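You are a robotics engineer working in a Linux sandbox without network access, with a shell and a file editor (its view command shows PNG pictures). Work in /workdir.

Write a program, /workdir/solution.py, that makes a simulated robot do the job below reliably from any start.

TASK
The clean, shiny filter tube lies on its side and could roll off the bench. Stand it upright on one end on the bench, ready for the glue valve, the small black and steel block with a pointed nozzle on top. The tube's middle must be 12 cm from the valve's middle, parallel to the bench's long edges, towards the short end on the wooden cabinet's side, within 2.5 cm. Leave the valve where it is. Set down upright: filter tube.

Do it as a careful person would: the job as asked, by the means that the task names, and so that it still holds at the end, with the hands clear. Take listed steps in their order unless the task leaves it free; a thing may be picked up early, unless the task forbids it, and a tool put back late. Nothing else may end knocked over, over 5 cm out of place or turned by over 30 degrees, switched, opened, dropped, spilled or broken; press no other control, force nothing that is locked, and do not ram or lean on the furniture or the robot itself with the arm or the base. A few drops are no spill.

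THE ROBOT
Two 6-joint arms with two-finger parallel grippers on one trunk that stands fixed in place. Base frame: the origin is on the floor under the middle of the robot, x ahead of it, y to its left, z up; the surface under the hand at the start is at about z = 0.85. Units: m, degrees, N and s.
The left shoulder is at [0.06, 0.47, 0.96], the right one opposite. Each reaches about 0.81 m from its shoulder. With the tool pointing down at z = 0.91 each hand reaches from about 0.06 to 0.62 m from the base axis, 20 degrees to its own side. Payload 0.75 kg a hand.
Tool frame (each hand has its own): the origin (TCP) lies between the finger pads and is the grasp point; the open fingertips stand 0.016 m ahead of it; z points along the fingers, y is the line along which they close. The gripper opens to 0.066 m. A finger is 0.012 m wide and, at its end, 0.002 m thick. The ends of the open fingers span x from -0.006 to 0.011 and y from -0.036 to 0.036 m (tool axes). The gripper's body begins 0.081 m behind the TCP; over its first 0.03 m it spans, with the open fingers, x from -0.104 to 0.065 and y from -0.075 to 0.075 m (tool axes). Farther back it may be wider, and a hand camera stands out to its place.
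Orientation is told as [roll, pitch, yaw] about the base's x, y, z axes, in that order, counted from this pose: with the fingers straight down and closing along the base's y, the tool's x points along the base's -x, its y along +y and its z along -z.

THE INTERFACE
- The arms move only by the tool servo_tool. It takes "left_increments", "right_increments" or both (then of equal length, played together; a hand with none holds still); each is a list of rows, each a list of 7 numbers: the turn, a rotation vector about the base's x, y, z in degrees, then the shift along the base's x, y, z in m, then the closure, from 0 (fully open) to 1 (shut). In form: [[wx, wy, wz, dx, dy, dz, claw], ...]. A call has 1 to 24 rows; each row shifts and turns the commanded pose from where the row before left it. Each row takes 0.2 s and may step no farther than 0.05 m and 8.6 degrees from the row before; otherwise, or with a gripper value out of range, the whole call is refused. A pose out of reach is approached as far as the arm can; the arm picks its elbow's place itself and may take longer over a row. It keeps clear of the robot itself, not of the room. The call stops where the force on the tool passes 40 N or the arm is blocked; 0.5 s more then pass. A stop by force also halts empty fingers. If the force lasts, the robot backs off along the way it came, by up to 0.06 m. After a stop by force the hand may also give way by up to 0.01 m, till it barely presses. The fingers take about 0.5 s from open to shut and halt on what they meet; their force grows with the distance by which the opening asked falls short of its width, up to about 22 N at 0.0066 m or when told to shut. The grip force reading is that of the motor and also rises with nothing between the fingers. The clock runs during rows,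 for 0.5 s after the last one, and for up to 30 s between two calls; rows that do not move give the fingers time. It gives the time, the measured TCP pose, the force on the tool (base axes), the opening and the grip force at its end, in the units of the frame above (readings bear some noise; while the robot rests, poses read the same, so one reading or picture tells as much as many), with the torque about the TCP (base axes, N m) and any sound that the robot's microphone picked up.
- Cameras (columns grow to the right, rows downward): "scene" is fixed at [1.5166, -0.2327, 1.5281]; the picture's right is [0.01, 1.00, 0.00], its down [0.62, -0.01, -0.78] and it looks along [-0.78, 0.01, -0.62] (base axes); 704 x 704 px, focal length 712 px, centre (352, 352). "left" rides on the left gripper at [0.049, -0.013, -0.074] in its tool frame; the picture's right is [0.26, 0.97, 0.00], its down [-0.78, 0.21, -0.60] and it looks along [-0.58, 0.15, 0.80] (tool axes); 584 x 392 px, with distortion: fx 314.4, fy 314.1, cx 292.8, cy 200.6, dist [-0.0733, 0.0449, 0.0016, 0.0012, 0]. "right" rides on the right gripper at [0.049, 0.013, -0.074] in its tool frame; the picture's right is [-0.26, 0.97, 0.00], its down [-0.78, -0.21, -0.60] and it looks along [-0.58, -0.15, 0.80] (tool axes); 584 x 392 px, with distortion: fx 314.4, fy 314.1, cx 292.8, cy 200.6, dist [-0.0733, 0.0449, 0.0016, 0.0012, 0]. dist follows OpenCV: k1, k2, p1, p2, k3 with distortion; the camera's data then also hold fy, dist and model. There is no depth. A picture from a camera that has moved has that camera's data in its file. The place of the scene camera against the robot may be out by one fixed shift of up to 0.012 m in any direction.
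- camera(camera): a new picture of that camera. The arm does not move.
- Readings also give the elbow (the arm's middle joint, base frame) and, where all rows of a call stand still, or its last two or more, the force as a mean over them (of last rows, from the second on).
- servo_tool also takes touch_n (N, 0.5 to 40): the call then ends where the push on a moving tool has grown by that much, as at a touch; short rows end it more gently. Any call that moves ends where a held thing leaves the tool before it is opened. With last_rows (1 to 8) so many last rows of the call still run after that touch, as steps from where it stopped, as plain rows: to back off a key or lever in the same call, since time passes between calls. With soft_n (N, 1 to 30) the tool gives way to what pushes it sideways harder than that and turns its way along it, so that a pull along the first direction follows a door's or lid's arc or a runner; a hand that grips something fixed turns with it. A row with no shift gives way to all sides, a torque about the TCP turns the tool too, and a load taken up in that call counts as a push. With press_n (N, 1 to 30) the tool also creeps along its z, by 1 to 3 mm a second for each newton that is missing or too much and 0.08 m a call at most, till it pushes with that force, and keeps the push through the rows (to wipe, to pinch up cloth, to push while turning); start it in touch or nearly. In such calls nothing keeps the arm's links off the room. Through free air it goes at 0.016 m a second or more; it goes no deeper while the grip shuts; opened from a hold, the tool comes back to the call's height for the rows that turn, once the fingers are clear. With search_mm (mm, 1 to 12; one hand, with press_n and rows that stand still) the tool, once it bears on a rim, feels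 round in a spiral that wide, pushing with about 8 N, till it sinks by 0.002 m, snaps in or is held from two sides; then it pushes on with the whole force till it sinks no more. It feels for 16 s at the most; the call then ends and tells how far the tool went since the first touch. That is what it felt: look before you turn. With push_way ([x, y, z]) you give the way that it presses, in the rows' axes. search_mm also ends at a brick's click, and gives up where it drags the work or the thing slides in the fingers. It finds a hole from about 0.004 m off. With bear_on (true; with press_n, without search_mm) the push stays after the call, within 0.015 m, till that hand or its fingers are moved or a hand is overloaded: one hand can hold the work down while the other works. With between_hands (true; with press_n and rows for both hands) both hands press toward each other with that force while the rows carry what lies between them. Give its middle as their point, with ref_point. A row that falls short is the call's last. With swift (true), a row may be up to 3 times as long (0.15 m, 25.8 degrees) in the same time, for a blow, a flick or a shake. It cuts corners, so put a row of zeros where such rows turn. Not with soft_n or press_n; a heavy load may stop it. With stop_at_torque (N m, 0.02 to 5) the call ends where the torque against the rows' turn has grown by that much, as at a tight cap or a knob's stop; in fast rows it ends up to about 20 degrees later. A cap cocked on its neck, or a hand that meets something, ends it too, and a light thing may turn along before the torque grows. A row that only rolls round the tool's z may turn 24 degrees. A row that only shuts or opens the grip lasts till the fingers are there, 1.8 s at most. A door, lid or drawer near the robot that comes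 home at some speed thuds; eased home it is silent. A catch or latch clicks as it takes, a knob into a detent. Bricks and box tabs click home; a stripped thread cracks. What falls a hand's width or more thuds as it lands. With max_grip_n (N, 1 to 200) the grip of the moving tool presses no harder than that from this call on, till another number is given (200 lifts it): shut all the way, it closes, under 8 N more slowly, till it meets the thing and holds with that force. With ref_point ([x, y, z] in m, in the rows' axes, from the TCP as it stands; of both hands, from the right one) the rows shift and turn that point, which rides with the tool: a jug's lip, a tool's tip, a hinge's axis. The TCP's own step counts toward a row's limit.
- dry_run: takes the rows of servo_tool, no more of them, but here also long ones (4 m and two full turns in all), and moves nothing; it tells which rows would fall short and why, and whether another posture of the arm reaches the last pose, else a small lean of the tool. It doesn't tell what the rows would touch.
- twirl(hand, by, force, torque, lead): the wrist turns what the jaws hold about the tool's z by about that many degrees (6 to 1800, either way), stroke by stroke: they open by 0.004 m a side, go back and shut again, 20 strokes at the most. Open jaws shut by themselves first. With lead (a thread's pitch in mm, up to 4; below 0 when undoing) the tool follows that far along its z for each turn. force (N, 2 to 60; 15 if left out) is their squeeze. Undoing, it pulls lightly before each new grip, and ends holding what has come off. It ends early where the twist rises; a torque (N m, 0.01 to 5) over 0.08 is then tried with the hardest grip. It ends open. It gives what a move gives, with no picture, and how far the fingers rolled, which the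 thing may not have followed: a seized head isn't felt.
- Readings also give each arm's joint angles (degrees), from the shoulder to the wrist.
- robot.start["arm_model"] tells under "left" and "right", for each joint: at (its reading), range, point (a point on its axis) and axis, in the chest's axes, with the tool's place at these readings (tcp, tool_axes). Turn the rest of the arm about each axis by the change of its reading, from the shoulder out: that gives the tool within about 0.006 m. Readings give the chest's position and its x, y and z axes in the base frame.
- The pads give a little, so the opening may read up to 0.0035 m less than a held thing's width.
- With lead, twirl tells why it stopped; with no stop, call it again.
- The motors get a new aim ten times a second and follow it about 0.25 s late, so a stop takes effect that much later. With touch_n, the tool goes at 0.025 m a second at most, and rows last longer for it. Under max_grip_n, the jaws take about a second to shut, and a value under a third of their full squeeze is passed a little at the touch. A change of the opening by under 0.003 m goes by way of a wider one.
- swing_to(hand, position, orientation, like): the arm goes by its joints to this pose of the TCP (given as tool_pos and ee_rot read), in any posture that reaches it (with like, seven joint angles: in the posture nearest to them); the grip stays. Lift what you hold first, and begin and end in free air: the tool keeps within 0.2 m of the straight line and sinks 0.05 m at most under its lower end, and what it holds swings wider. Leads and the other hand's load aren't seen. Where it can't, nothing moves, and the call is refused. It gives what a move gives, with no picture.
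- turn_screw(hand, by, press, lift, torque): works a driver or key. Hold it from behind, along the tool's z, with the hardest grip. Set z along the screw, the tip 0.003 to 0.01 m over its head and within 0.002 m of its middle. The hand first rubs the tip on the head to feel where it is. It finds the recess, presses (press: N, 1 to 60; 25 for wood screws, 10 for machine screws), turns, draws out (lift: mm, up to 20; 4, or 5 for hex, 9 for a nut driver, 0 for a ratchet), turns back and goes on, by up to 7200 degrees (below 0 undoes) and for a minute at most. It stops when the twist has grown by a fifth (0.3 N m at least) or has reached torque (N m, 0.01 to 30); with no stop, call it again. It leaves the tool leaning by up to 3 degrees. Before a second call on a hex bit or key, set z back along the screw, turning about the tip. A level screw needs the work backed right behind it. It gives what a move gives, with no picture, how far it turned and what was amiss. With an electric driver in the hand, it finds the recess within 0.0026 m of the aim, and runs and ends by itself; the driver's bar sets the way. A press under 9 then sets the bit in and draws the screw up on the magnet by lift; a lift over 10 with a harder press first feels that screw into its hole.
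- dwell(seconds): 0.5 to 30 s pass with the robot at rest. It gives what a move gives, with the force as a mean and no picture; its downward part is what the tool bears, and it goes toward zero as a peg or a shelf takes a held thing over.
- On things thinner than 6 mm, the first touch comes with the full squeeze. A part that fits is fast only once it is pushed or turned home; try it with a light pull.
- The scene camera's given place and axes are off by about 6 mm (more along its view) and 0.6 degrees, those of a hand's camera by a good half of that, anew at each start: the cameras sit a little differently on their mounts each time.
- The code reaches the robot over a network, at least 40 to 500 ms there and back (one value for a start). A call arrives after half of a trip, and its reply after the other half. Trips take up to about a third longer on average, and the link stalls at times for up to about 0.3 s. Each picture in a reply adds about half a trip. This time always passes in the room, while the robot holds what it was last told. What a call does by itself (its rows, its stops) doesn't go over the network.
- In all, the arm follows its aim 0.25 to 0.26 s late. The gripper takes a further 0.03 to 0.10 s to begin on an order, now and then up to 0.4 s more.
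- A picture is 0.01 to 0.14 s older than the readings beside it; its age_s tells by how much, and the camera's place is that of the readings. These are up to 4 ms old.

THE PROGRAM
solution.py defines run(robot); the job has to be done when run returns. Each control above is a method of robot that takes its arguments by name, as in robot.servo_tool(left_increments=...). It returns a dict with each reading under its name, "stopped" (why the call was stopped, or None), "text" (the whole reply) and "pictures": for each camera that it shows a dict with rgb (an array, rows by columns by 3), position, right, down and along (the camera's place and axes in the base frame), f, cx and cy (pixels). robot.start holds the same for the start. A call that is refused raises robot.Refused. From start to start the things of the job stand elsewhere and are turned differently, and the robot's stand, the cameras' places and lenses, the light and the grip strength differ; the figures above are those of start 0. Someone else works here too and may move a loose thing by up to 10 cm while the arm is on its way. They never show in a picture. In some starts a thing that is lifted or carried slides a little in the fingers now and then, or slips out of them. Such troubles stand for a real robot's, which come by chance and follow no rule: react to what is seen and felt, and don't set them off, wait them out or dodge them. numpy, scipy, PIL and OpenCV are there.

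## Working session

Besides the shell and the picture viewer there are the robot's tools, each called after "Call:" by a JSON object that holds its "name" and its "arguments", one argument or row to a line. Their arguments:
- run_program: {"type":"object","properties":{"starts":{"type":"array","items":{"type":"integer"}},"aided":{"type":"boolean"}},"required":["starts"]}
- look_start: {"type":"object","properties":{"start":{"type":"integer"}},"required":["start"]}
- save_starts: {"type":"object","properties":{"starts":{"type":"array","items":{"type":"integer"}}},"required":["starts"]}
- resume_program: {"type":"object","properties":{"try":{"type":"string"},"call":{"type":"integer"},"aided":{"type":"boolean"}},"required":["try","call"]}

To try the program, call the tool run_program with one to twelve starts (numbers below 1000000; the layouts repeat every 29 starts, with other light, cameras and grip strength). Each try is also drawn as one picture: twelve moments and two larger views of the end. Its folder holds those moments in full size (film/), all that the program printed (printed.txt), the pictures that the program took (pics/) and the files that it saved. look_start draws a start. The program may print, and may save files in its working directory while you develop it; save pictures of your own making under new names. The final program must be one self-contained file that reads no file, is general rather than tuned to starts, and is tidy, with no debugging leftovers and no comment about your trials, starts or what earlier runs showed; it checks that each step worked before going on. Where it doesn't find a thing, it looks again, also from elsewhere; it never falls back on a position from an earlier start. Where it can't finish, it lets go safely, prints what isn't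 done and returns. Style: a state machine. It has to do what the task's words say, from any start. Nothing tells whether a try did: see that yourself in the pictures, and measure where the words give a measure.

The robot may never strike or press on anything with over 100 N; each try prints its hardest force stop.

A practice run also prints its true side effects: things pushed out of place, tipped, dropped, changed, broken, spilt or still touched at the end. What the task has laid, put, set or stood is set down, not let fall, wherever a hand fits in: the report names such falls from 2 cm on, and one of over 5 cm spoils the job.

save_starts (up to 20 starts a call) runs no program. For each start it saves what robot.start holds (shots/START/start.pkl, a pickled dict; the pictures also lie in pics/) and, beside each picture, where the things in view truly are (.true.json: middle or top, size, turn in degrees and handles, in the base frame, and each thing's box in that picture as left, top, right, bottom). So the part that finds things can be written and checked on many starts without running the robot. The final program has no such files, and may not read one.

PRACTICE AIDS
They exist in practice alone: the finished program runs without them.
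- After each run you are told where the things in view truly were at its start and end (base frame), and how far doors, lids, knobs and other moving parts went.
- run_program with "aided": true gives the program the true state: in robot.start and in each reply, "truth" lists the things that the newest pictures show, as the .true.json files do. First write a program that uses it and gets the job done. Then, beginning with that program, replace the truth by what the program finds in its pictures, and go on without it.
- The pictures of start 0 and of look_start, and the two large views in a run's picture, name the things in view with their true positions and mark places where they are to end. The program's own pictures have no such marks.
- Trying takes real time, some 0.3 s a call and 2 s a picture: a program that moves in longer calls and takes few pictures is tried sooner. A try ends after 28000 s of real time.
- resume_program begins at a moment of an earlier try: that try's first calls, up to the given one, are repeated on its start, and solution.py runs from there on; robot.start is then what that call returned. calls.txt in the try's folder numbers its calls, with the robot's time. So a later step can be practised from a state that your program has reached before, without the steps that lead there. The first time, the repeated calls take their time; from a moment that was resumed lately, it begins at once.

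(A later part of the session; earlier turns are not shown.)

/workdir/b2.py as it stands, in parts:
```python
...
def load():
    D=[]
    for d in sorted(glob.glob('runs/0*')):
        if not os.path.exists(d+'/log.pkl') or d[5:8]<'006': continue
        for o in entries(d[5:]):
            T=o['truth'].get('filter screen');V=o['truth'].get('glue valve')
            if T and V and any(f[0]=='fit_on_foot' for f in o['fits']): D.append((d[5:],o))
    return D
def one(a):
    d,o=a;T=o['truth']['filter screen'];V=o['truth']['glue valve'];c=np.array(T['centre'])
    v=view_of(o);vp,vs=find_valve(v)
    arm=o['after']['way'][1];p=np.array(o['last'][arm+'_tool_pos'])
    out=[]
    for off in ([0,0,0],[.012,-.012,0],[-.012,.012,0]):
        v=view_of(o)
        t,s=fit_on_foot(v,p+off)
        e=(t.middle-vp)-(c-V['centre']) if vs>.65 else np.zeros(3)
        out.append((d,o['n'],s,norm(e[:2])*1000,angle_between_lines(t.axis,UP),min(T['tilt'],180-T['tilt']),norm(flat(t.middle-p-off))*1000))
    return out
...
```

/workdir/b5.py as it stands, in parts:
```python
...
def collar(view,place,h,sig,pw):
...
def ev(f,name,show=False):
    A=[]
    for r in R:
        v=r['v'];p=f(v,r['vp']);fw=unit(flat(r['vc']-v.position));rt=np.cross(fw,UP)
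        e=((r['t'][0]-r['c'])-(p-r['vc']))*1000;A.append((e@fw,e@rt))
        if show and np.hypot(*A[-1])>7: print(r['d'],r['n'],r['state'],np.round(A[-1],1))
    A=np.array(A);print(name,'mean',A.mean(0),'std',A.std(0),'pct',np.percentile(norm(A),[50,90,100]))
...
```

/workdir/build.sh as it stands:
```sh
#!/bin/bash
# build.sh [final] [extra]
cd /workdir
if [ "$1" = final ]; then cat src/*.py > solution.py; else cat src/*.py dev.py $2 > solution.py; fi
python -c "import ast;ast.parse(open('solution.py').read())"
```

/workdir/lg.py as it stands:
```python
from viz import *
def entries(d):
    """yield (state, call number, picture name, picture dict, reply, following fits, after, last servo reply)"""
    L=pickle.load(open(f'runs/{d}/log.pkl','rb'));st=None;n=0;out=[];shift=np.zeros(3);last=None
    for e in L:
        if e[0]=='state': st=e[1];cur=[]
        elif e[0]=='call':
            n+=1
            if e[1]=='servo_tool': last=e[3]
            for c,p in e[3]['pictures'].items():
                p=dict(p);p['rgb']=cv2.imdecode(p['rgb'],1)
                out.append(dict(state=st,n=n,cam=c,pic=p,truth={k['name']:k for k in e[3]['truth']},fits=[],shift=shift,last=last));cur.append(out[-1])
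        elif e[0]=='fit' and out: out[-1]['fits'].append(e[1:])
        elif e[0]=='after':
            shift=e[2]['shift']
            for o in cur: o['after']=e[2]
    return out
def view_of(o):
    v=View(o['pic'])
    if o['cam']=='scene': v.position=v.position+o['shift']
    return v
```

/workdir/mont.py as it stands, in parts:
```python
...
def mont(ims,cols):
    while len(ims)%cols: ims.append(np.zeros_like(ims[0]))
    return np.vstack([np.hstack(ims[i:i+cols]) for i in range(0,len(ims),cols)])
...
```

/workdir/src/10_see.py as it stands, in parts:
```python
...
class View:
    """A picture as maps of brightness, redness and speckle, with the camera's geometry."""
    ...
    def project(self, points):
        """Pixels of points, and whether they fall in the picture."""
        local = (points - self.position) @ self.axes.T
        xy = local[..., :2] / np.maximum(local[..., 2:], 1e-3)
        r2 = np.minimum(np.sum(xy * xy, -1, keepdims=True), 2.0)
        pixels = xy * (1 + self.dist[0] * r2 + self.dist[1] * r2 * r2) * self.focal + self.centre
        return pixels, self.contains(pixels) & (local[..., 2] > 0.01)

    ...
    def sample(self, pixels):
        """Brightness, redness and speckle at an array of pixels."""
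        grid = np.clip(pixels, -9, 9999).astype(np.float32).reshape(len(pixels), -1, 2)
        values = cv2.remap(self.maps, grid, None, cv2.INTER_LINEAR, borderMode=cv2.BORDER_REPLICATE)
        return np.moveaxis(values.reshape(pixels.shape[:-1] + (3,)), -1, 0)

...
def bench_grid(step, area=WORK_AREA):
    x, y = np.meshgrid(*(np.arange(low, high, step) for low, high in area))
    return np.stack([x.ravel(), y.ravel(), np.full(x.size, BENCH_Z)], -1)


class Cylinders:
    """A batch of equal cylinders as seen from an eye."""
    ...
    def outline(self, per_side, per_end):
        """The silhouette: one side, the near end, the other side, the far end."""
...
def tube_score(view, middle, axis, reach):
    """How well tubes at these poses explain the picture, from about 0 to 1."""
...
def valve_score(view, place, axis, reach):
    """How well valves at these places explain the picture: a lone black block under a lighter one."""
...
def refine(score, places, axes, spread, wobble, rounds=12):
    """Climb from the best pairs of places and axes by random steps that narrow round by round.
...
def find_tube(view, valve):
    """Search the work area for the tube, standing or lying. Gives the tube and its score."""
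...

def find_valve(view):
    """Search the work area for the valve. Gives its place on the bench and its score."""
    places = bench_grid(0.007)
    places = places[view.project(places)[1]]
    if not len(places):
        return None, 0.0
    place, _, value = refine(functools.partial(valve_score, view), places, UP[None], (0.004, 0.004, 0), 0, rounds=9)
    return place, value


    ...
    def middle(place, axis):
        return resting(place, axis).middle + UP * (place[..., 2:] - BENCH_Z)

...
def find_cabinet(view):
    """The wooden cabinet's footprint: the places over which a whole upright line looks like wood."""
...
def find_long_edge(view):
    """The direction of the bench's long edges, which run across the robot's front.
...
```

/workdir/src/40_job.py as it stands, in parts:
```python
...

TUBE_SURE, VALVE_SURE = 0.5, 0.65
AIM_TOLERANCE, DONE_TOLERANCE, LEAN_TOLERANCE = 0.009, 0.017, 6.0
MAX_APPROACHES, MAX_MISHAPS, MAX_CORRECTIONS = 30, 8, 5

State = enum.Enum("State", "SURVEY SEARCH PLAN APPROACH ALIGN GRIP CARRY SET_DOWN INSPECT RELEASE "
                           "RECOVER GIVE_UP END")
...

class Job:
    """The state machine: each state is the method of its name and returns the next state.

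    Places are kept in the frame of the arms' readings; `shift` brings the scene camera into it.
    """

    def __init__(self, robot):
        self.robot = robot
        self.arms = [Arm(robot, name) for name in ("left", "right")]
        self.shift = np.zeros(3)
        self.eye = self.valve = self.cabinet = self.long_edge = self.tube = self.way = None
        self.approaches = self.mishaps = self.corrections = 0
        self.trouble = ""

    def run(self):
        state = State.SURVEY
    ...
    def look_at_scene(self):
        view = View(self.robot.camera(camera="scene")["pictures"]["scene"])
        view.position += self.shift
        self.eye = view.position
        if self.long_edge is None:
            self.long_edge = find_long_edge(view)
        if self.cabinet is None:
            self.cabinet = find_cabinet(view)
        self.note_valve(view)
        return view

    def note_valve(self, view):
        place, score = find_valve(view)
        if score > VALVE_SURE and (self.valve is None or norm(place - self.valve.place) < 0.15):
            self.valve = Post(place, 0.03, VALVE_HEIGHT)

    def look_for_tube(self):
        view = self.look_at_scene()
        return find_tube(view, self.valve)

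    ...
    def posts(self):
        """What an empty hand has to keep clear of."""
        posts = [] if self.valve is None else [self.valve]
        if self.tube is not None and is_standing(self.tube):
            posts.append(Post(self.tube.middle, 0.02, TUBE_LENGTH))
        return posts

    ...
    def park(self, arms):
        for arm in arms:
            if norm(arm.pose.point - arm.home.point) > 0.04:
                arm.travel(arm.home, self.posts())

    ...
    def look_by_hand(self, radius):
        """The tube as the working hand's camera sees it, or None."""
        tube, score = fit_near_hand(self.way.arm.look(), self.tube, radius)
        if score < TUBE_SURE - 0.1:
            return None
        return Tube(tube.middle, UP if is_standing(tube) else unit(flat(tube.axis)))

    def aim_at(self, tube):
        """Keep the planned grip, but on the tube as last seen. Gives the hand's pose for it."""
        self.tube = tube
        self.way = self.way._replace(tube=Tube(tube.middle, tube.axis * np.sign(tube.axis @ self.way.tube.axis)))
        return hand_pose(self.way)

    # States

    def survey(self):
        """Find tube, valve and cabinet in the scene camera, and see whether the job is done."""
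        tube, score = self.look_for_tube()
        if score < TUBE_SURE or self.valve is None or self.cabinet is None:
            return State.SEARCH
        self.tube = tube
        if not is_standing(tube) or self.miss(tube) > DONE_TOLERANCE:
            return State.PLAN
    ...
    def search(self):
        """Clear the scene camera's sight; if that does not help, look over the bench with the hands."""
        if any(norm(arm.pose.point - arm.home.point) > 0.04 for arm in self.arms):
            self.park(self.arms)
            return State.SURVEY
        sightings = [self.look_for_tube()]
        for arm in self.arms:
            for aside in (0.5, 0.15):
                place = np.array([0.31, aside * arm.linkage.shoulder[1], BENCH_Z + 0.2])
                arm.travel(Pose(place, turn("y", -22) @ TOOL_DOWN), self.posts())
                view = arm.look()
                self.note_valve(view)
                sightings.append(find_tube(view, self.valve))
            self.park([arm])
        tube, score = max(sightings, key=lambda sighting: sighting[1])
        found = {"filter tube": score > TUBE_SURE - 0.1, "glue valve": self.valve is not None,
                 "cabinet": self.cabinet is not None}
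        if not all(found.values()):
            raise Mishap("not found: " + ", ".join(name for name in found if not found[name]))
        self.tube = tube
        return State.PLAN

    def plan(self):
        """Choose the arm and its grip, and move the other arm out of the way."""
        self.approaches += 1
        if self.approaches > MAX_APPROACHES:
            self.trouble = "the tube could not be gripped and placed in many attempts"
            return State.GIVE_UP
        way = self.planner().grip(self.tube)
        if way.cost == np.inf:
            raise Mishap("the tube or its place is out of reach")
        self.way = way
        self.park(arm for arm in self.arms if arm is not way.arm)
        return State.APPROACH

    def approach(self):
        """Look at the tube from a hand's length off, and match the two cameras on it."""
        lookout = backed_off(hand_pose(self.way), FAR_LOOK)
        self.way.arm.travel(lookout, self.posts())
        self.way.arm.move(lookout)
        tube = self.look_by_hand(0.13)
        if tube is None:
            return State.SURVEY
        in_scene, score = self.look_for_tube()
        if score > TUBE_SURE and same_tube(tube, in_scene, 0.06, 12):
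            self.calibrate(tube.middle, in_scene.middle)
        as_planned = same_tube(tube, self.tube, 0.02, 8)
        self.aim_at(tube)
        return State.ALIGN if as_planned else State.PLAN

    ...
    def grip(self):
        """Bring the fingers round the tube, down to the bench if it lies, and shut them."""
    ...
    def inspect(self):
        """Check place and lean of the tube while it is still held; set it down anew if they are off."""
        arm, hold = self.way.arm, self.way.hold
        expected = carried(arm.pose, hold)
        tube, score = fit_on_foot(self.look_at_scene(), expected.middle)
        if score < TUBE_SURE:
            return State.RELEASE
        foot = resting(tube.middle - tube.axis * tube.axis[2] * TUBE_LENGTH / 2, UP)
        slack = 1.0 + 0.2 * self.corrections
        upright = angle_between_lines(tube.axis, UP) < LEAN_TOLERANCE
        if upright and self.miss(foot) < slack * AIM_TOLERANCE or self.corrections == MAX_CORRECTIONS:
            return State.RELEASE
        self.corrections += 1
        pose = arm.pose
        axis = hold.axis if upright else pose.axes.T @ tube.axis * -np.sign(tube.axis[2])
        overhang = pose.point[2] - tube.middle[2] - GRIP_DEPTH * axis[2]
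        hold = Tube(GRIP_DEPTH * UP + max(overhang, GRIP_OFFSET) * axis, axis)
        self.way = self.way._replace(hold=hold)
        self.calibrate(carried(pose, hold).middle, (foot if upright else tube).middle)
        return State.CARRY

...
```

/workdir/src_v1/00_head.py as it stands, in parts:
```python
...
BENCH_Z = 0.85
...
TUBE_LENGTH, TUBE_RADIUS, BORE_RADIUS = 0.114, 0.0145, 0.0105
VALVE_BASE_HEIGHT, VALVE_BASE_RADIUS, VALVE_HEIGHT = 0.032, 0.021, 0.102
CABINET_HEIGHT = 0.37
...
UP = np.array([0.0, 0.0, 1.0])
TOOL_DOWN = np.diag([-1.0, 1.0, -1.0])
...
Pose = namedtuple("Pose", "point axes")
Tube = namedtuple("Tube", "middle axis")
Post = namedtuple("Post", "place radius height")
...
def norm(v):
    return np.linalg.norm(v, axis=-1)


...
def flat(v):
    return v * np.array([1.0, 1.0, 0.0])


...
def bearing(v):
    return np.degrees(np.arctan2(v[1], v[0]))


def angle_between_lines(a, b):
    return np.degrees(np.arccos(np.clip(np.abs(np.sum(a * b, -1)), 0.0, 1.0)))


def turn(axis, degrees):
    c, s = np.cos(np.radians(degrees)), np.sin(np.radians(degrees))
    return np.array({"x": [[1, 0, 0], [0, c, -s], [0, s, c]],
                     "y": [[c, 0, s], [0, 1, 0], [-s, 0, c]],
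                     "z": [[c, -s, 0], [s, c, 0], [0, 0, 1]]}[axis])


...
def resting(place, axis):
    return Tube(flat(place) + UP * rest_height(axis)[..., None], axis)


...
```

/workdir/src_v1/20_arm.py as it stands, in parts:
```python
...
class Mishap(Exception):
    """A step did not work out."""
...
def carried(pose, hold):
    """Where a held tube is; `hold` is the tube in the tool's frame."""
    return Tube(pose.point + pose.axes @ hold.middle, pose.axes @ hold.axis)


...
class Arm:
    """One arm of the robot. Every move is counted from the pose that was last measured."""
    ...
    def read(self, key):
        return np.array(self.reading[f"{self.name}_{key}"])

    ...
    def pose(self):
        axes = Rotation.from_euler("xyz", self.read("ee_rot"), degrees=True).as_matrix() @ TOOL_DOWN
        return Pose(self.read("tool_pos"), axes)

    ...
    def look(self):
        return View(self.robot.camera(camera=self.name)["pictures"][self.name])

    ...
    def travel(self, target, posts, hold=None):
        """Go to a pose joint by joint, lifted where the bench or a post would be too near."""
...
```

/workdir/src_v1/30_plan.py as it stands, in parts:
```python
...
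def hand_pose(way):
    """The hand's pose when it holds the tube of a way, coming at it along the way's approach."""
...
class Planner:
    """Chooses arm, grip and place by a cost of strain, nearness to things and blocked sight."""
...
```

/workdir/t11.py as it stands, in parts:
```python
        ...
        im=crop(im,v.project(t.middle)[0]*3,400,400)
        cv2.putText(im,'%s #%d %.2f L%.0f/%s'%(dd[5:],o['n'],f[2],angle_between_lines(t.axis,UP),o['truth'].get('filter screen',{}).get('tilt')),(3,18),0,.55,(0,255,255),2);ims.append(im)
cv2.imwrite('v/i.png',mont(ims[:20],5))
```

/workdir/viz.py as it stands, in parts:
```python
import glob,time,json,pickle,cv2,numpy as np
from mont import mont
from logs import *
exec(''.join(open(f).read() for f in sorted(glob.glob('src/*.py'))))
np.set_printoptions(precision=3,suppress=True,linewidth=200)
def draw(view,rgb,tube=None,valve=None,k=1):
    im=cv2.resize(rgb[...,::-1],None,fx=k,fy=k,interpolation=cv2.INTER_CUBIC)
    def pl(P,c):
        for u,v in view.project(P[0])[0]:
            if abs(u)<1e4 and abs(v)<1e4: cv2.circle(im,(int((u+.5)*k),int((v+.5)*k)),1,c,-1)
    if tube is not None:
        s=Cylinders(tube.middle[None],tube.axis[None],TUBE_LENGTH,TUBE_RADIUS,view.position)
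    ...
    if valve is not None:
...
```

```bash
cd /workdir; python - <<'E'
s=open('src/10_see.py').read()
s=s.replace('''def find_valve(view):''','''def centre_on_collar(view, place):
    """Correct a valve's place by the middle of the glints on and round its steel collar."""
    point = place + UP * VALVE_GLINT_HEIGHT
    steps = np.linspace(-0.025, 0.025, 26)
    patch = steps[:, None, None] * view.axes[1] + steps[:, None] * view.axes[0]
    for _ in range(6):
        light = np.exp(view.sample(view.project(point + patch)[0])[0])
        glints = np.hypot(*np.gradient(light)) * (cv2.erode(light, np.ones((5, 5))) > 0.35)
        weights = glints * np.exp(-(norm(patch) / 0.014) ** 2) + 1e-9
        point = point + np.tensordot(weights, patch) / weights.sum()
    ray = point - view.position
    change = flat(point - place + ray * (BENCH_Z + VALVE_GLINT_HEIGHT - point[2]) / ray[2])
    return place + change if norm(change) < 0.015 else place


def find_valve(view):''')
s=s.replace('''(0.004, 0.004, 0), 0, rounds=9)
    return place, value''','''(0.004, 0.004, 0), 0, rounds=9)
    return centre_on_collar(view, place), value''')
open('src/10_see.py','w').write(s)
s=open('src/00_head.py').read()
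s=s.replace("VALVE_BASE_HEIGHT, VALVE_BASE_RADIUS, VALVE_HEIGHT = 0.032, 0.021, 0.102","VALVE_BASE_HEIGHT, VALVE_BASE_RADIUS, VALVE_GLINT_HEIGHT, VALVE_HEIGHT = 0.032, 0.021, 0.066, 0.102")
open('src/00_head.py','w').write(s)
s=open('src/40_job.py').read()
s=s.replace("TUBE_SURE, VALVE_SURE = 0.5, 0.65","TUBE_SURE, TUBE_LIKELY, VALVE_SURE = 0.5, 0.4, 0.65").replace("TUBE_SURE - 0.1","TUBE_LIKELY")
s=s.replace("""        if score < TUBE_SURE:
            return State.RELEASE""","""        if score < TUBE_LIKELY:
            return State.RELEASE""")
s=s.replace("0.009, 0.017, 6.0","0.009, 0.015, 6.0").replace("30, 8, 5","40, 14, 5")
open('src/40_job.py','w').write(s)
E
python -c "
from b5 import *
ev(centre_on_collar,'x',True)"; cat logs.py | head -40; ls shots | sort -n | tr '\n' ' '
```

```text
006_start4 72 inspect [9.9 1.7]
008_start6 53 survey [-6.6 -2.5]
010_start30 103 inspect [-6.9 -3.9]
x mean [0.173 1.058] std [2.752 1.692] pct [ 2.73   5.214 10.012]
import pickle,glob
def load(d):
    return pickle.load(open(glob.glob(f'runs/{d}/log.pkl')[0],'rb'))
def things(r):
    t=r.get('truth',[])
    if isinstance(t,dict): t=t['things']
    return {k['name']:k for k in t}
import cv2,numpy as np
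def proj(p,P):
    R=np.array([p['right'],p['down'],p['along']]);q=(np.atleast_2d(P)-p['position'])@R.T
    K=np.array([[p['f'],0,p['cx']],[0,p.get('fy',p['f']),p['cy']],[0,0,1]])
    return cv2.projectPoints(q,np.zeros(3),np.zeros(3),K,np.array(p.get('dist',np.zeros(5)),float))[0][:,0]
0 1 2 3 4 5 6 7 8 9 10 11 12 13 14 15 16 17 18 19 20 21 22 23 24 25 26 27 28 29 30 31 32 33 34 35 36 37 38 39 
```

Call:
{"name": "save_starts", "arguments": {
  "starts": [200,201,202,203,204,205,206,207,208,209,210,211,212,213,214,215,216,217,218,219]
}}

```text
shots/200: start.pkl, pics/000_scene.true.json, pics/000_right.true.json, pics/000_left.true.json
shots/201: start.pkl, pics/000_scene.true.json, pics/000_right.true.json, pics/000_left.true.json
shots/202: start.pkl, pics/000_scene.true.json, pics/000_right.true.json, pics/000_left.true.json
shots/203: start.pkl, pics/000_scene.true.json, pics/000_right.true.json, pics/000_left.true.json
shots/204: start.pkl, pics/000_scene.true.json, pics/000_right.true.json, pics/000_left.true.json
shots/205: start.pkl, pics/000_scene.true.json, pics/000_right.true.json, pics/000_left.true.json
shots/206: start.pkl, pics/000_scene.true.json, pics/000_right.true.json, pics/000_left.true.json
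shots/207: start.pkl, pics/000_scene.true.json, pics/000_right.true.json, pics/000_left.true.json
shots/208: start.pkl, pics/000_scene.true.json, pics/000_right.true.json, pics/000_left.true.json
shots/209: start.pkl, pics/000_scene.true.json, pics/000_right.true.json, pics/000_left.true.json
shots/210: start.pkl, pics/000_scene.true.json, pics/000_right.true.json, pics/000_left.true.json
shots/211: start.pkl, pics/000_scene.true.json, pics/000_right.true.json, pics/000_left.true.json
shots/212: start.pkl, pics/000_scene.true.json, pics/000_right.true.json, pics/000_left.true.json
shots/213: start.pkl, pics/000_scene.true.json, pics/000_right.true.json, pics/000_left.true.json
shots/214: start.pkl, pics/000_scene.true.json, pics/000_right.true.json, pics/000_left.true.json
shots/215: start.pkl, pics/000_scene.true.json, pics/000_right.true.json, pics/000_left.true.json
shots/216: start.pkl, pics/000_scene.true.json, pics/000_right.true.json, pics/000_left.true.json
shots/217: start.pkl, pics/000_scene.true.json, pics/000_right.true.json, pics/000_left.true.json
shots/218: start.pkl, pics/000_scene.true.json, pics/000_right.true.json, pics/000_left.true.json
shots/219: start.pkl, pics/000_scene.true.json, pics/000_right.true.json, pics/000_left.true.json
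```

Call:
{"name": "save_starts", "arguments": {
  "starts": [220,221,222,223,224,225,226,227,228,229,230,231,232,233,234,235,236,237,238,239]
}}

```text
shots/220: start.pkl, pics/000_scene.true.json, pics/000_right.true.json, pics/000_left.true.json
shots/221: start.pkl, pics/000_scene.true.json, pics/000_right.true.json, pics/000_left.true.json
shots/222: start.pkl, pics/000_scene.true.json, pics/000_right.true.json, pics/000_left.true.json
shots/223: start.pkl, pics/000_scene.true.json, pics/000_right.true.json, pics/000_left.true.json
shots/224: start.pkl, pics/000_scene.true.json, pics/000_right.true.json, pics/000_left.true.json
shots/225: start.pkl, pics/000_scene.true.json, pics/000_right.true.json, pics/000_left.true.json
shots/226: start.pkl, pics/000_scene.true.json, pics/000_right.true.json, pics/000_left.true.json
shots/227: start.pkl, pics/000_scene.true.json, pics/000_right.true.json, pics/000_left.true.json
shots/228: start.pkl, pics/000_scene.true.json, pics/000_right.true.json, pics/000_left.true.json
shots/229: start.pkl, pics/000_scene.true.json, pics/000_right.true.json, pics/000_left.true.json
shots/230: start.pkl, pics/000_scene.true.json, pics/000_right.true.json, pics/000_left.true.json
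shots/231: start.pkl, pics/000_scene.true.json, pics/000_right.true.json, pics/000_left.true.json
shots/232: start.pkl, pics/000_scene.true.json, pics/000_right.true.json, pics/000_left.true.json
shots/233: start.pkl, pics/000_scene.true.json, pics/000_right.true.json, pics/000_left.true.json
shots/234: start.pkl, pics/000_scene.true.json, pics/000_right.true.json, pics/000_left.true.json
shots/235: start.pkl, pics/000_scene.true.json, pics/000_right.true.json, pics/000_left.true.json
shots/236: start.pkl, pics/000_scene.true.json, pics/000_right.true.json, pics/000_left.true.json
shots/237: start.pkl, pics/000_scene.true.json, pics/000_right.true.json, pics/000_left.true.json
shots/238: start.pkl, pics/000_scene.true.json, pics/000_right.true.json, pics/000_left.true.json
shots/239: start.pkl, pics/000_scene.true.json, pics/000_right.true.json, pics/000_left.true.json
```

Call:
{"name": "save_starts", "arguments": {
  "starts": [240,241,242,243,244,245,246,247,248,249,250,251,252,253,254,255,256,257,258,259]
}}

```text
shots/240: start.pkl, pics/000_scene.true.json, pics/000_right.true.json, pics/000_left.true.json
shots/241: start.pkl, pics/000_scene.true.json, pics/000_right.true.json, pics/000_left.true.json
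shots/242: start.pkl, pics/000_scene.true.json, pics/000_right.true.json, pics/000_left.true.json
shots/243: start.pkl, pics/000_scene.true.json, pics/000_right.true.json, pics/000_left.true.json
shots/244: start.pkl, pics/000_scene.true.json, pics/000_right.true.json, pics/000_left.true.json
shots/245: start.pkl, pics/000_scene.true.json, pics/000_right.true.json, pics/000_left.true.json
shots/246: start.pkl, pics/000_scene.true.json, pics/000_right.true.json, pics/000_left.true.json
shots/247: start.pkl, pics/000_scene.true.json, pics/000_right.true.json, pics/000_left.true.json
shots/248: start.pkl, pics/000_scene.true.json, pics/000_right.true.json, pics/000_left.true.json
shots/249: start.pkl, pics/000_scene.true.json, pics/000_right.true.json, pics/000_left.true.json
shots/250: start.pkl, pics/000_scene.true.json, pics/000_right.true.json, pics/000_left.true.json
shots/251: start.pkl, pics/000_scene.true.json, pics/000_right.true.json, pics/000_left.true.json
shots/252: start.pkl, pics/000_scene.true.json, pics/000_right.true.json, pics/000_left.true.json
shots/253: start.pkl, pics/000_scene.true.json, pics/000_right.true.json, pics/000_left.true.json
shots/254: start.pkl, pics/000_scene.true.json, pics/000_right.true.json, pics/000_left.true.json
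shots/255: start.pkl, pics/000_scene.true.json, pics/000_right.true.json, pics/000_left.true.json
shots/256: start.pkl, pics/000_scene.true.json, pics/000_right.true.json, pics/000_left.true.json
shots/257: start.pkl, pics/000_scene.true.json, pics/000_right.true.json, pics/000_left.true.json
shots/258: start.pkl, pics/000_scene.true.json, pics/000_right.true.json, pics/000_left.true.json
shots/259: start.pkl, pics/000_scene.true.json, pics/000_right.true.json, pics/000_left.true.json
```

```bash
cd /workdir; cat > b7.py <<'E'
from lg import *
import sys,glob,os,multiprocessing as mp
class R: pass
def one(n):
    S=pickle.load(open(f'shots/{n}/start.pkl','rb'));T={}
    for f in glob.glob(f'shots/{n}/pics/*.true.json'):
        t=json.load(open(f));t=t['things'] if isinstance(t,dict) else t
        T.update({k['name']:k for k in t})
    pic=S['pictures']['scene'];v=View(pic)
    le=find_long_edge(v);cab=find_cabinet(v);vp,vs=find_valve(v);t,s=find_tube(v,Post(vp,.03,.1) if vs>.65 else None)
    c=np.array(T['filter screen']['centre']) if 'filter screen' in T else np.full(3,np.nan);vc=np.array(T['glue valve']['centre']) if 'glue valve' in T else np.full(3,np.nan)
    cost=np.nan
    if cab is not None and vs>.65:
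        r=R();r.start=S;arms=[Arm(r,a) for a in('left','right')]
        g=resting(vp+np.sign((cab.mean(0)-vp)@le)*.12*le,UP)
        cost=Planner(arms,Post(vp,.03,.102),g,cab,v.position).grip(t).cost
    return n,s,vs,norm(flat(t.middle-c))*1000,norm(flat(vp-vc))*1000,norm(flat(t.middle-c-vp+vc))*1000,bearing(le)-90,np.nan if cab is None else (cab.mean(0)-vp)@le,cost,bearing(vc-v.position),norm(vc-v.position)
if __name__=='__main__':
    cv2.setNumThreads(1)
    N=sorted(int(d[6:]) for d in glob.glob('shots/*') if int(d[6:])>=int(sys.argv[1]))
    A=np.array(mp.Pool().map(one,N))
    print('n tubescore valvescore tubeerr valveerr rel edge side cost bear dist')
    print(np.nanpercentile(A,[0,5,50,95,100],axis=0))
    for a in A:
        if np.isnan(a).any() or a[1]<.6 or a[2]<.72 or a[3]>40 or a[4]>40 or a[5]>14 or abs(a[6])>2 or a[7]<.2 or a[8]>7: print(np.round(a,2))
E
export OMP_NUM_THREADS=1; time python b7.py 0
```

```text
n tubescore valvescore tubeerr valveerr rel edge side cost bear dist
[[   0.       0.585    0.692    3.628    1.133    1.046   -1.4      0.195    0.402 -179.518    0.909]
 [   4.95     0.646    0.751    5.17     3.865    1.294   -1.       0.245    0.438 -174.508    1.002]
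 [ 209.5      0.851    0.853   14.768   12.833    4.159   -0.       0.421    0.778  137.716    1.16 ]
 [ 254.05     0.957    0.951   32.057   31.78     8.918    0.8      0.654    4.519  172.464    1.541]
 [ 259.       1.005    0.964   54.997   45.227   10.897    1.2      0.73     6.205  178.964    1.992]]
[ 22.     0.66   0.72  11.87   7.17   4.8   -0.2    0.68   5.18 101.16   1.  ]
[  26.      0.91    0.96   17.25   14.61    2.96   -0.      0.2     0.41 -172.85    1.21]
[ 31.     0.59   0.78  12.2   17.2    5.03   0.6    0.35   3.39 -89.39   1.09]
[ 202.      0.59    0.86    4.36    7.08    2.85   -0.      0.43    6.2  -106.32    1.16]
[210.     0.92   0.92  55.    45.23   9.83  -1.     0.36   1.39 140.22   1.15]
[220.     0.67   0.71   7.24   5.78   1.65   0.2    0.51   2.13 117.25   1.06]
[227.     0.68   0.69  32.05  22.37  10.9   -0.     0.44   0.47 120.66   1.09]
[ 237.      0.59    0.82   21.05   21.56    1.8     0.2     0.36    2.69 -102.48    1.12]
real	0m50.871s
user	1m34.901s
sys	0m1.239s
```

```bash
cd /workdir; cat > b8.py <<'E'
from lg import *
import sys,glob,os,multiprocessing as mp
def one(n):
    S=pickle.load(open(f'shots/{n}/start.pkl','rb'))
    pic=S['pictures']['scene'];v=View(pic)
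    vp,vs=find_valve(v);t,s=find_tube(v,Post(vp,.03,.1))
    v=View(pic);P=bench_grid(.007);P=P[v.project(P)[1]&(norm(flat(P-vp))>.05)]
    p2,_,v2=refine(lambda p,a,r:valve_score(v,p,a,r)-(norm(flat(p-vp))<.04),P,UP[None],(.004,.004,0),0,9)
    px=v.project(Cylinders(t.middle[None],t.axis[None],TUBE_LENGTH+.01,TUBE_RADIUS+.004,v.position).outline(4,8)[0])[0]
    m=cv2.fillConvexPoly(np.zeros_like(v.wood),np.int32(px),1);v.maps[m>0]=(0,0,0)
    t2,s2=find_tube(v,Post(vp,.03,.1))
    return n,vs,v2,norm(p2-vp),s,s2,*t2.middle
if __name__=='__main__':
    cv2.setNumThreads(1)
    N=sorted(int(d[6:]) for d in glob.glob('shots/*'))
    A=np.array(mp.Pool().map(one,N))
    print(np.nanpercentile(A,[0,5,50,95,100],axis=0))
    print(A[np.argsort(-A[:,2])[:5]]);print(A[np.argsort(-A[:,5])[:8]])
E
export OMP_NUM_THREADS=1; time python b8.py
```

```text
[[  0.      0.692   0.076   0.15    0.585   0.114   0.261  -0.464   0.864]
 [  4.95    0.751   0.116   0.168   0.646   0.177   0.268  -0.428   0.864]
 [209.5     0.853   0.25    0.271   0.851   0.265   0.689   0.101   0.864]
 [254.05    0.951   0.483   0.597   0.957   0.373   0.773   0.44    0.907]
 [259.      0.964   0.581   0.824   1.005   0.39    0.775   0.458   0.907]]
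[[ 31.      0.785   0.581   0.291   0.585   0.39    0.726   0.142   0.907]
 [238.      0.811   0.53    0.662   0.756   0.2     0.3     0.139   0.864]
 [ 15.      0.828   0.524   0.597   0.643   0.357   0.312   0.095   0.864]
 [ 28.      0.957   0.506   0.278   0.661   0.373   0.647   0.414   0.864]
 [ 16.      0.964   0.492   0.272   0.971   0.249   0.773  -0.454   0.864]]
[[ 31.      0.785   0.581   0.291   0.585   0.39    0.726   0.142   0.907]
 [252.      0.933   0.347   0.206   0.913   0.39    0.759  -0.19    0.864]
 [212.      0.885   0.26    0.338   0.954   0.387   0.769  -0.428   0.864]
 [202.      0.86    0.41    0.272   0.59    0.387   0.629   0.412   0.864]
 [200.      0.891   0.42    0.15    0.91    0.375   0.771  -0.285   0.864]
 [ 28.      0.957   0.506   0.278   0.661   0.373   0.647   0.414   0.864]
 [239.      0.95    0.428   0.234   0.685   0.361   0.646   0.359   0.864]
 [  8.      0.915   0.364   0.187   0.883   0.359   0.762  -0.144   0.864]]
real	1m8.226s
user	2m6.969s
sys	0m1.312s
```

```bash
cd /workdir; python - <<'E'
s=open('src/40_job.py').read()
s=s.replace("0.5, 0.4, 0.65","0.5, 0.4, 0.63")
s=s.replace('''        self.note_valve(view)
        return view

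    def note_valve(self, view):
        place, score = find_valve(view)
        if score > VALVE_SURE and (self.valve is None or norm(place - self.valve.place) < 0.15):
            self.valve = Post(place, 0.03, VALVE_HEIGHT)
''','''        place, score = find_valve(view)
        if score > VALVE_SURE and (self.valve is None or norm(place - self.valve.place) < 0.15):
            self.valve = Post(place, VALVE_RADIUS, VALVE_HEIGHT)
        return view
''')
old=s[s.index('        sightings = [self.look_for_tube()]'):s.index('    def plan(self)')]
new='''        views = [self.look_at_scene()]
        for arm in self.arms:
            for aside in (0.5, 0.15):
                place = [0.31 + 0.03 * (self.mishaps % 3), aside * arm.linkage.shoulder[1], BENCH_Z + 0.2]
                arm.travel(Pose(np.array(place), turn("y", -22) @ TOOL_DOWN), self.posts())
                views.append(arm.look())
            self.park([arm])
        if self.valve is None:
            self.valve = valve_in(views)
        sightings = [find_tube(view, self.valve) for view in views]
        sightings[1:] = sorted(sightings[1:], key=lambda sighting: -sighting[1])
        tubes = [tube for tube, score in sightings if score > TUBE_LIKELY
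                 and all(norm(tube.middle - place) > 0.04 for place in self.empty_places)]
        missing = [name for name, thing in (("filter tube", tubes or None), ("glue valve", self.valve),
                                            ("cabinet", self.cabinet)) if thing is None]
        if missing:
            raise Mishap("not found: " + ", ".join(missing))
        self.tube = tubes[0]
        return State.PLAN

'''
s=s.replace(old,new)
s=s.replace('''        if tube is None:
            return State.SURVEY
        in_scene''','''        if tube is None:
            self.empty_places.append(self.tube.middle)
            return State.SURVEY
        self.empty_places.clear()
        in_scene''')
s=s.replace('''        self.trouble = ""

''','''        self.empty_places = []
        self.trouble = ""

''')
s=s.replace('''class Job:''','''def valve_in(views):
    """The valve that one of the views shows clearly, as placed by the first view that agrees; or None."""
    sightings = [find_valve(view) for view in views]
    best, score = max(sightings, key=lambda sighting: sighting[1])
    if score < VALVE_SURE:
        return None
    place = next(place for place, _ in sightings if place is not None and norm(place - best) < 0.06)
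    return Post(place, VALVE_RADIUS, VALVE_HEIGHT)


class Job:''')
s=s.replace('''        """Keep the planned grip, but on the tube as last seen. Gives the hand's pose for it."""''','''        """Keep the planned grip, but on the tube as last seen."""''').replace('''        return hand_pose(self.way)

    # States''','''
    # States''')
open('src/40_job.py','w').write(s)
s=open('src/00_head.py').read()
s=s.replace("VALVE_BASE_HEIGHT, VALVE_BASE_RADIUS, VALVE_GLINT_HEIGHT, VALVE_HEIGHT = 0.032, 0.021, 0.066, 0.102","VALVE_HEIGHT, VALVE_RADIUS, VALVE_GLINT_HEIGHT = 0.102, 0.03, 0.066\nVALVE_BASE_HEIGHT, VALVE_BASE_RADIUS = 0.032, 0.021")
open('src/00_head.py','w').write(s)
E
cat > tw_search.py <<'E'


def TWEAK(job):
    blind = [True]
    def dull(name):
        f = globals()[name]
        def g(view, *a):
            r = f(view, *a)
            return (r[0], 0.2) if blind[0] and view.size[0] == view.size[1] else r
        globals()[name] = g
    dull('find_tube'); dull('find_valve')
    grip = job.grip
    def g():
        blind[0] = False
        job.valve = None
        job.look_at_scene()
        print('sees'); raise SystemExit
    job.grip = lambda: (print('reached grip'), State.END)[1]
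E
./build.sh dev tw_search.py
```

```text
(no output)
```

Call:
{"name": "run_program", "arguments": {
  "starts": [202,210,215,227,237,244],
  "aided": true
}}

```text
start 202: the program ran to its end; ended at 39 s after 20 calls; force stops 0; side effects: none; picture: runs/014_start202/film.png
truly, at the start (base frame, m): filter screen middle [0.443, 0.12, 0.864], turned -90.0 degrees; bench middle top [0.8, -0.13, 0.85], turned -90.0 degrees; glue valve nozzle middle [0.614, -0.194, 0.935], turned -90.0 degrees; glue valve middle [0.614, -0.193, 0.886], turned -90.0 degrees
truly, at the end (base frame, m): filter screen middle [0.443, 0.12, 0.864], turned -90.0 degrees; bench middle top [0.8, -0.13, 0.85], turned -90.0 degrees; glue valve middle [0.614, -0.193, 0.886], turned -90.0 degrees; glue valve nozzle middle [0.614, -0.194, 0.935], turned -90.0 degrees; parts scale tare button middle [0.524, -0.6, 0.869], slid to -0.0 (shut 0.0, open 0.002); discs drawer middle [0.815, 0.239, 0.896], slid to 0.0 (shut 0.0, open 0.19); seals drawer middle [0.815, 0.239, 0.987], slid to 0.0 (shut 0.0, open 0.19)
truly, parts that move: parts scale tare button slides from 0 (shut) to 2 (open) mm: -0 at the start, -0 to -0 on the way, -0 at the end; discs drawer slides from 0 (shut) to 190 (open) mm: 0 at the start, 0 to 0 on the way, 0 at the end; seals drawer slides from 0 (shut) to 190 (open) mm: 0 at the start, 0 to 0 on the way, 0 at the end
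reached grip
surv sear surv sear plan appr alig

start 210: the program ran to its end; ended at 44 s after 21 calls; force stops 0; side effects: none; picture: runs/014_start210/film.png
truly, at the start (base frame, m): filter screen middle [0.493, 0.12, 0.864], turned -90.0 degrees; bench middle top [0.85, -0.13, 0.85], turned -90.0 degrees; glue valve nozzle middle [0.621, -0.052, 0.935], turned -90.0 degrees; glue valve middle [0.621, -0.051, 0.886], turned -90.0 degrees
truly, at the end (base frame, m): filter screen middle [0.493, 0.12, 0.864], turned -90.0 degrees; bench middle top [0.85, -0.13, 0.85], turned -90.0 degrees; glue valve middle [0.621, -0.051, 0.886], turned -90.0 degrees; glue valve nozzle middle [0.621, -0.052, 0.935], turned -90.0 degrees; discs drawer middle [0.865, 0.239, 0.896], slid to 0.0 (shut 0.0, open 0.19); seals drawer middle [0.865, 0.239, 0.987], slid to 0.0 (shut 0.0, open 0.19)
truly, parts that move: discs drawer slides from 0 (shut) to 190 (open) mm: 0 at the start, 0 to 0 on the way, 0 at the end; seals drawer slides from 0 (shut) to 190 (open) mm: 0 at the start, 0 to 0 on the way, 0 at the end
reached grip
surv sear surv sear plan appr alig

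start 215: the program ran to its end; ended at 48 s after 24 calls; force stops 0; side effects: none; picture: runs/014_start215/film.png
truly, at the start (base frame, m): filter screen middle [0.443, 0.12, 0.864], turned -90.0 degrees; bench middle top [0.8, -0.13, 0.85], turned -90.0 degrees; glue valve nozzle middle [0.583, -0.113, 0.935], turned -90.0 degrees; glue valve middle [0.583, -0.112, 0.886], turned -90.0 degrees
truly, at the end (base frame, m): filter screen middle [0.443, 0.12, 0.864], turned -90.0 degrees; bench middle top [0.8, -0.13, 0.85], turned -90.0 degrees; glue valve middle [0.583, -0.112, 0.886], turned -90.0 degrees; glue valve nozzle middle [0.583, -0.113, 0.935], turned -90.0 degrees; parts scale tare button middle [0.524, -0.6, 0.869], slid to -0.0 (shut 0.0, open 0.002); discs drawer middle [0.815, 0.239, 0.896], slid to 0.0 (shut 0.0, open 0.19); seals drawer middle [0.815, 0.239, 0.987], slid to 0.0 (shut 0.0, open 0.19)
truly, parts that move: parts scale tare button slides from 0 (shut) to 2 (open) mm: -0 at the start, -0 to -0 on the way, -0 at the end; discs drawer slides from 0 (shut) to 190 (open) mm: 0 at the start, 0 to 0 on the way, 0 at the end; seals drawer slides from 0 (shut) to 190 (open) mm: 0 at the start, 0 to 0 on the way, 0 at the end
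reached grip
surv sear surv sear plan appr plan appr alig

start 227: the program ran to its end; ended at 45 s after 23 calls; force stops 0; side effects: none; picture: runs/014_start227/film.png
truly, at the start (base frame, m): filter screen middle [0.443, 0.17, 0.864], turned -90.0 degrees; bench middle top [0.8, -0.08, 0.85], turned -90.0 degrees; glue valve nozzle middle [0.545, -0.123, 0.935], turned -90.0 degrees; glue valve middle [0.545, -0.122, 0.886], turned -90.0 degrees
truly, at the end (base frame, m): filter screen middle [0.367, 0.194, 0.865], turned 77.0 degrees; bench middle top [0.8, -0.08, 0.85], turned -90.0 degrees; glue valve middle [0.545, -0.122, 0.886], turned -90.0 degrees; glue valve nozzle middle [0.545, -0.123, 0.935], turned -90.0 degrees; parts scale tare button middle [0.524, -0.55, 0.869], slid to -0.0 (shut 0.0, open 0.002)
truly, parts that move: parts scale tare button slides from 0 (shut) to 2 (open) mm: -0 at the start, -0 to -0 on the way, -0 at the end
reached grip
surv sear surv sear plan appr plan appr alig

start 237: the program ran to its end; ended at 40 s after 24 calls; force stops 0; side effects: none; picture: runs/014_start237/film.png
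truly, at the start (base frame, m): filter screen middle [0.443, 0.12, 0.864], turned -90.0 degrees; bench middle top [0.8, -0.13, 0.85], turned -90.0 degrees; glue valve nozzle middle [0.561, -0.094, 0.935], turned -90.0 degrees; glue valve middle [0.561, -0.093, 0.886], turned -90.0 degrees
truly, at the end (base frame, m): filter screen middle [0.524, 0.176, 0.865], turned -67.0 degrees; bench middle top [0.8, -0.13, 0.85], turned -90.0 degrees; glue valve nozzle middle [0.561, -0.094, 0.935], turned -90.0 degrees; glue valve middle [0.561, -0.093, 0.886], turned -90.0 degrees; discs drawer middle [0.815, 0.239, 0.896], slid to 0.0 (shut 0.0, open 0.19); seals drawer middle [0.815, 0.239, 0.987], slid to 0.0 (shut 0.0, open 0.19); needles drawer middle [0.815, 0.239, 1.078], slid to 0.0 (shut 0.0, open 0.19); orange-ring seal kit middle [0.856, 0.006, 0.858], turned -90.0 degrees; valve needle middle [0.788, -0.135, 0.856], turned -89.0 degrees; parts scale tare button middle [0.524, -0.6, 0.869], slid to -0.0 (shut 0.0, open 0.002); needle case lid middle [0.788, -0.135, 0.863], turned to -0.0 degrees (shut 0.0, open 170.0); needle case middle [0.788, -0.135, 0.855], turned -89.0 degrees; returns drawer middle [0.815, 0.239, 1.169], slid to 0.0 (shut 0.0, open 0.19); screens drawer middle [0.813, 0.439, 0.896], slid to 0.0 (shut 0.0, open 0.19); coils drawer middle [0.813, 0.439, 0.987], slid to 0.0 (shut 0.0, open 0.19)
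truly, parts that move: parts scale tare button slides from 0 (shut) to 2 (open) mm: -0 at the start, -0 to -0 on the way, -0 at the end; discs drawer slides from 0 (shut) to 190 (open) mm: 0 at the start, 0 to 0 on the way, 0 at the end; seals drawer slides from 0 (shut) to 190 (open) mm: 0 at the start, 0 to 0 on the way, 0 at the end; needles drawer slides from 0 (shut) to 190 (open) mm: 0 at the start, 0 to 0 on the way, 0 at the end; needle case lid turns from 0 (shut) to 170 (open) degrees: -0 at the start, -0 to -0 on the way, -0 at the end; returns drawer slides from 0 (shut) to 190 (open) mm: 0 at the start, 0 to 0 on the way, 0 at the end; screens drawer slides from 0 (shut) to 190 (open) mm: 0 at the start, 0 to 0 on the way, 0 at the end; coils drawer slides from 0 (shut) to 190 (open) mm: 0 at the start, 0 to 0 on the way, 0 at the end
reached grip
surv sear surv sear plan appr plan appr alig

start 244: the program ran to its end; ended at 41 s after 23 calls; force stops 0; side effects: none; picture: runs/014_start244/film.png
truly, at the start (base frame, m): filter screen middle [0.443, 0.12, 0.864], turned -90.0 degrees; bench middle top [0.8, -0.13, 0.85], turned -90.0 degrees; glue valve nozzle middle [0.583, -0.113, 0.935], turned -90.0 degrees; glue valve middle [0.583, -0.112, 0.886], turned -90.0 degrees
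truly, at the end (base frame, m): filter screen middle [0.443, 0.12, 0.864], turned -90.0 degrees; bench middle top [0.8, -0.13, 0.85], turned -90.0 degrees; glue valve middle [0.583, -0.112, 0.886], turned -90.0 degrees; glue valve nozzle middle [0.583, -0.113, 0.935], turned -90.0 degrees; parts scale tare button middle [0.524, -0.6, 0.869], slid to -0.0 (shut 0.0, open 0.002); discs drawer middle [0.815, 0.239, 0.896], slid to 0.0 (shut 0.0, open 0.19); seals drawer middle [0.815, 0.239, 0.987], slid to 0.0 (shut 0.0, open 0.19)
truly, parts that move: parts scale tare button slides from 0 (shut) to 2 (open) mm: -0 at the start, -0 to -0 on the way, -0 at the end; discs drawer slides from 0 (shut) to 190 (open) mm: 0 at the start, 0 to 0 on the way, 0 at the end; seals drawer slides from 0 (shut) to 190 (open) mm: 0 at the start, 0 to 0 on the way, 0 at the end
reached grip
surv sear surv sear plan appr plan appr alig
```

```bash
cd /workdir; cat > b9.py <<'E'
from lg import *
import sys,glob,os,multiprocessing as mp
def fit_in_hand(view, pose):
    def score(place, axis, reach):
        return tube_score(view, pose.point + place @ pose.axes.T, axis @ pose.axes.T, reach)
    axes=np.array([turn("y", -slant)[:, 2] for slant in range(30,111,8)])
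    places=np.array([(x,0,z) for x in np.arange(-.05,.03,.005) for z in np.arange(-.03,.05,.005)])
    place, axis, value = refine(score, places, axes, (0.004, 0.0015, 0.004), (0.06, 0.02, 0.06), rounds=14)
    return Tube(place,axis),value
def one(d):
    out=[]
    for o in entries(d[5:]):
        if o['cam']=='scene' or o['state'] in('approach','align'): continue
        L=o['last'];h=o['cam'];pose=Pose(np.array(L[h+'_tool_pos']),Rotation.from_euler("xyz", L[h+"_ee_rot"], degrees=True).as_matrix() @ TOOL_DOWN)
        v=View(o['pic']);t,s=fit_in_hand(v,pose)
        hold=Tube(*o['after']['way'][2]);T=o['truth'].get('filter screen',{})
        c=carried(pose,t)
        im=draw(v,o['pic']['rgb'],c);cv2.putText(im,'%s #%d %.2f'%(d[5:],o['n'],s),(3,18),0,.6,(0,255,255),2)
        al=t.middle@t.axis;dep=(t.middle-al*t.axis)
        out.append(('%s #%d s%.2f slant %.1f/%.0f ay%.1f along %.1f off %s lean %.0f/%s'%(d[5:],o['n'],s,np.degrees(np.arccos(t.axis[2])),np.degrees(np.arccos(hold.axis[2])),np.degrees(t.axis[1]),al*1000,np.round(dep*1000),angle_between_lines(c.axis,UP),T.get('tilt')),im))
    return out
if __name__=='__main__':
    cv2.setNumThreads(1)
    R=sum(mp.Pool().map(one,sorted(glob.glob('runs/008*'))),[])
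    for t,_ in R: print(t)
    cv2.imwrite('v/i.png',cv2.resize(mont([i for _,i in R[::4]][:12],4),None,fx=.7,fy=.7))
E
export OMP_NUM_THREADS=1; time python b9.py
```

```text
multiprocessing.pool.RemoteTraceback: 
"""
Traceback (most recent call last):
  File "/workdir/b9.py", line 16, in one
    hold=Tube(*o['after']['way'][2]);T=o['truth'].get('filter screen',{})
               ~^^^^^^^^^
KeyError: 'after'
"""

The above exception was the direct cause of the following exception:

Traceback (most recent call last):
  File "/workdir/b9.py", line 24, in <module>
    R=sum(mp.Pool().map(one,sorted(glob.glob('runs/008*'))),[])
          ~~~~~~~~~~~~~^^^^^^^^^^^^^^^^^^^^^^^^^^^^^^^^^^^^
KeyError: 'after'

real	0m1.356s
user	0m2.092s
sys	0m0.122s
```

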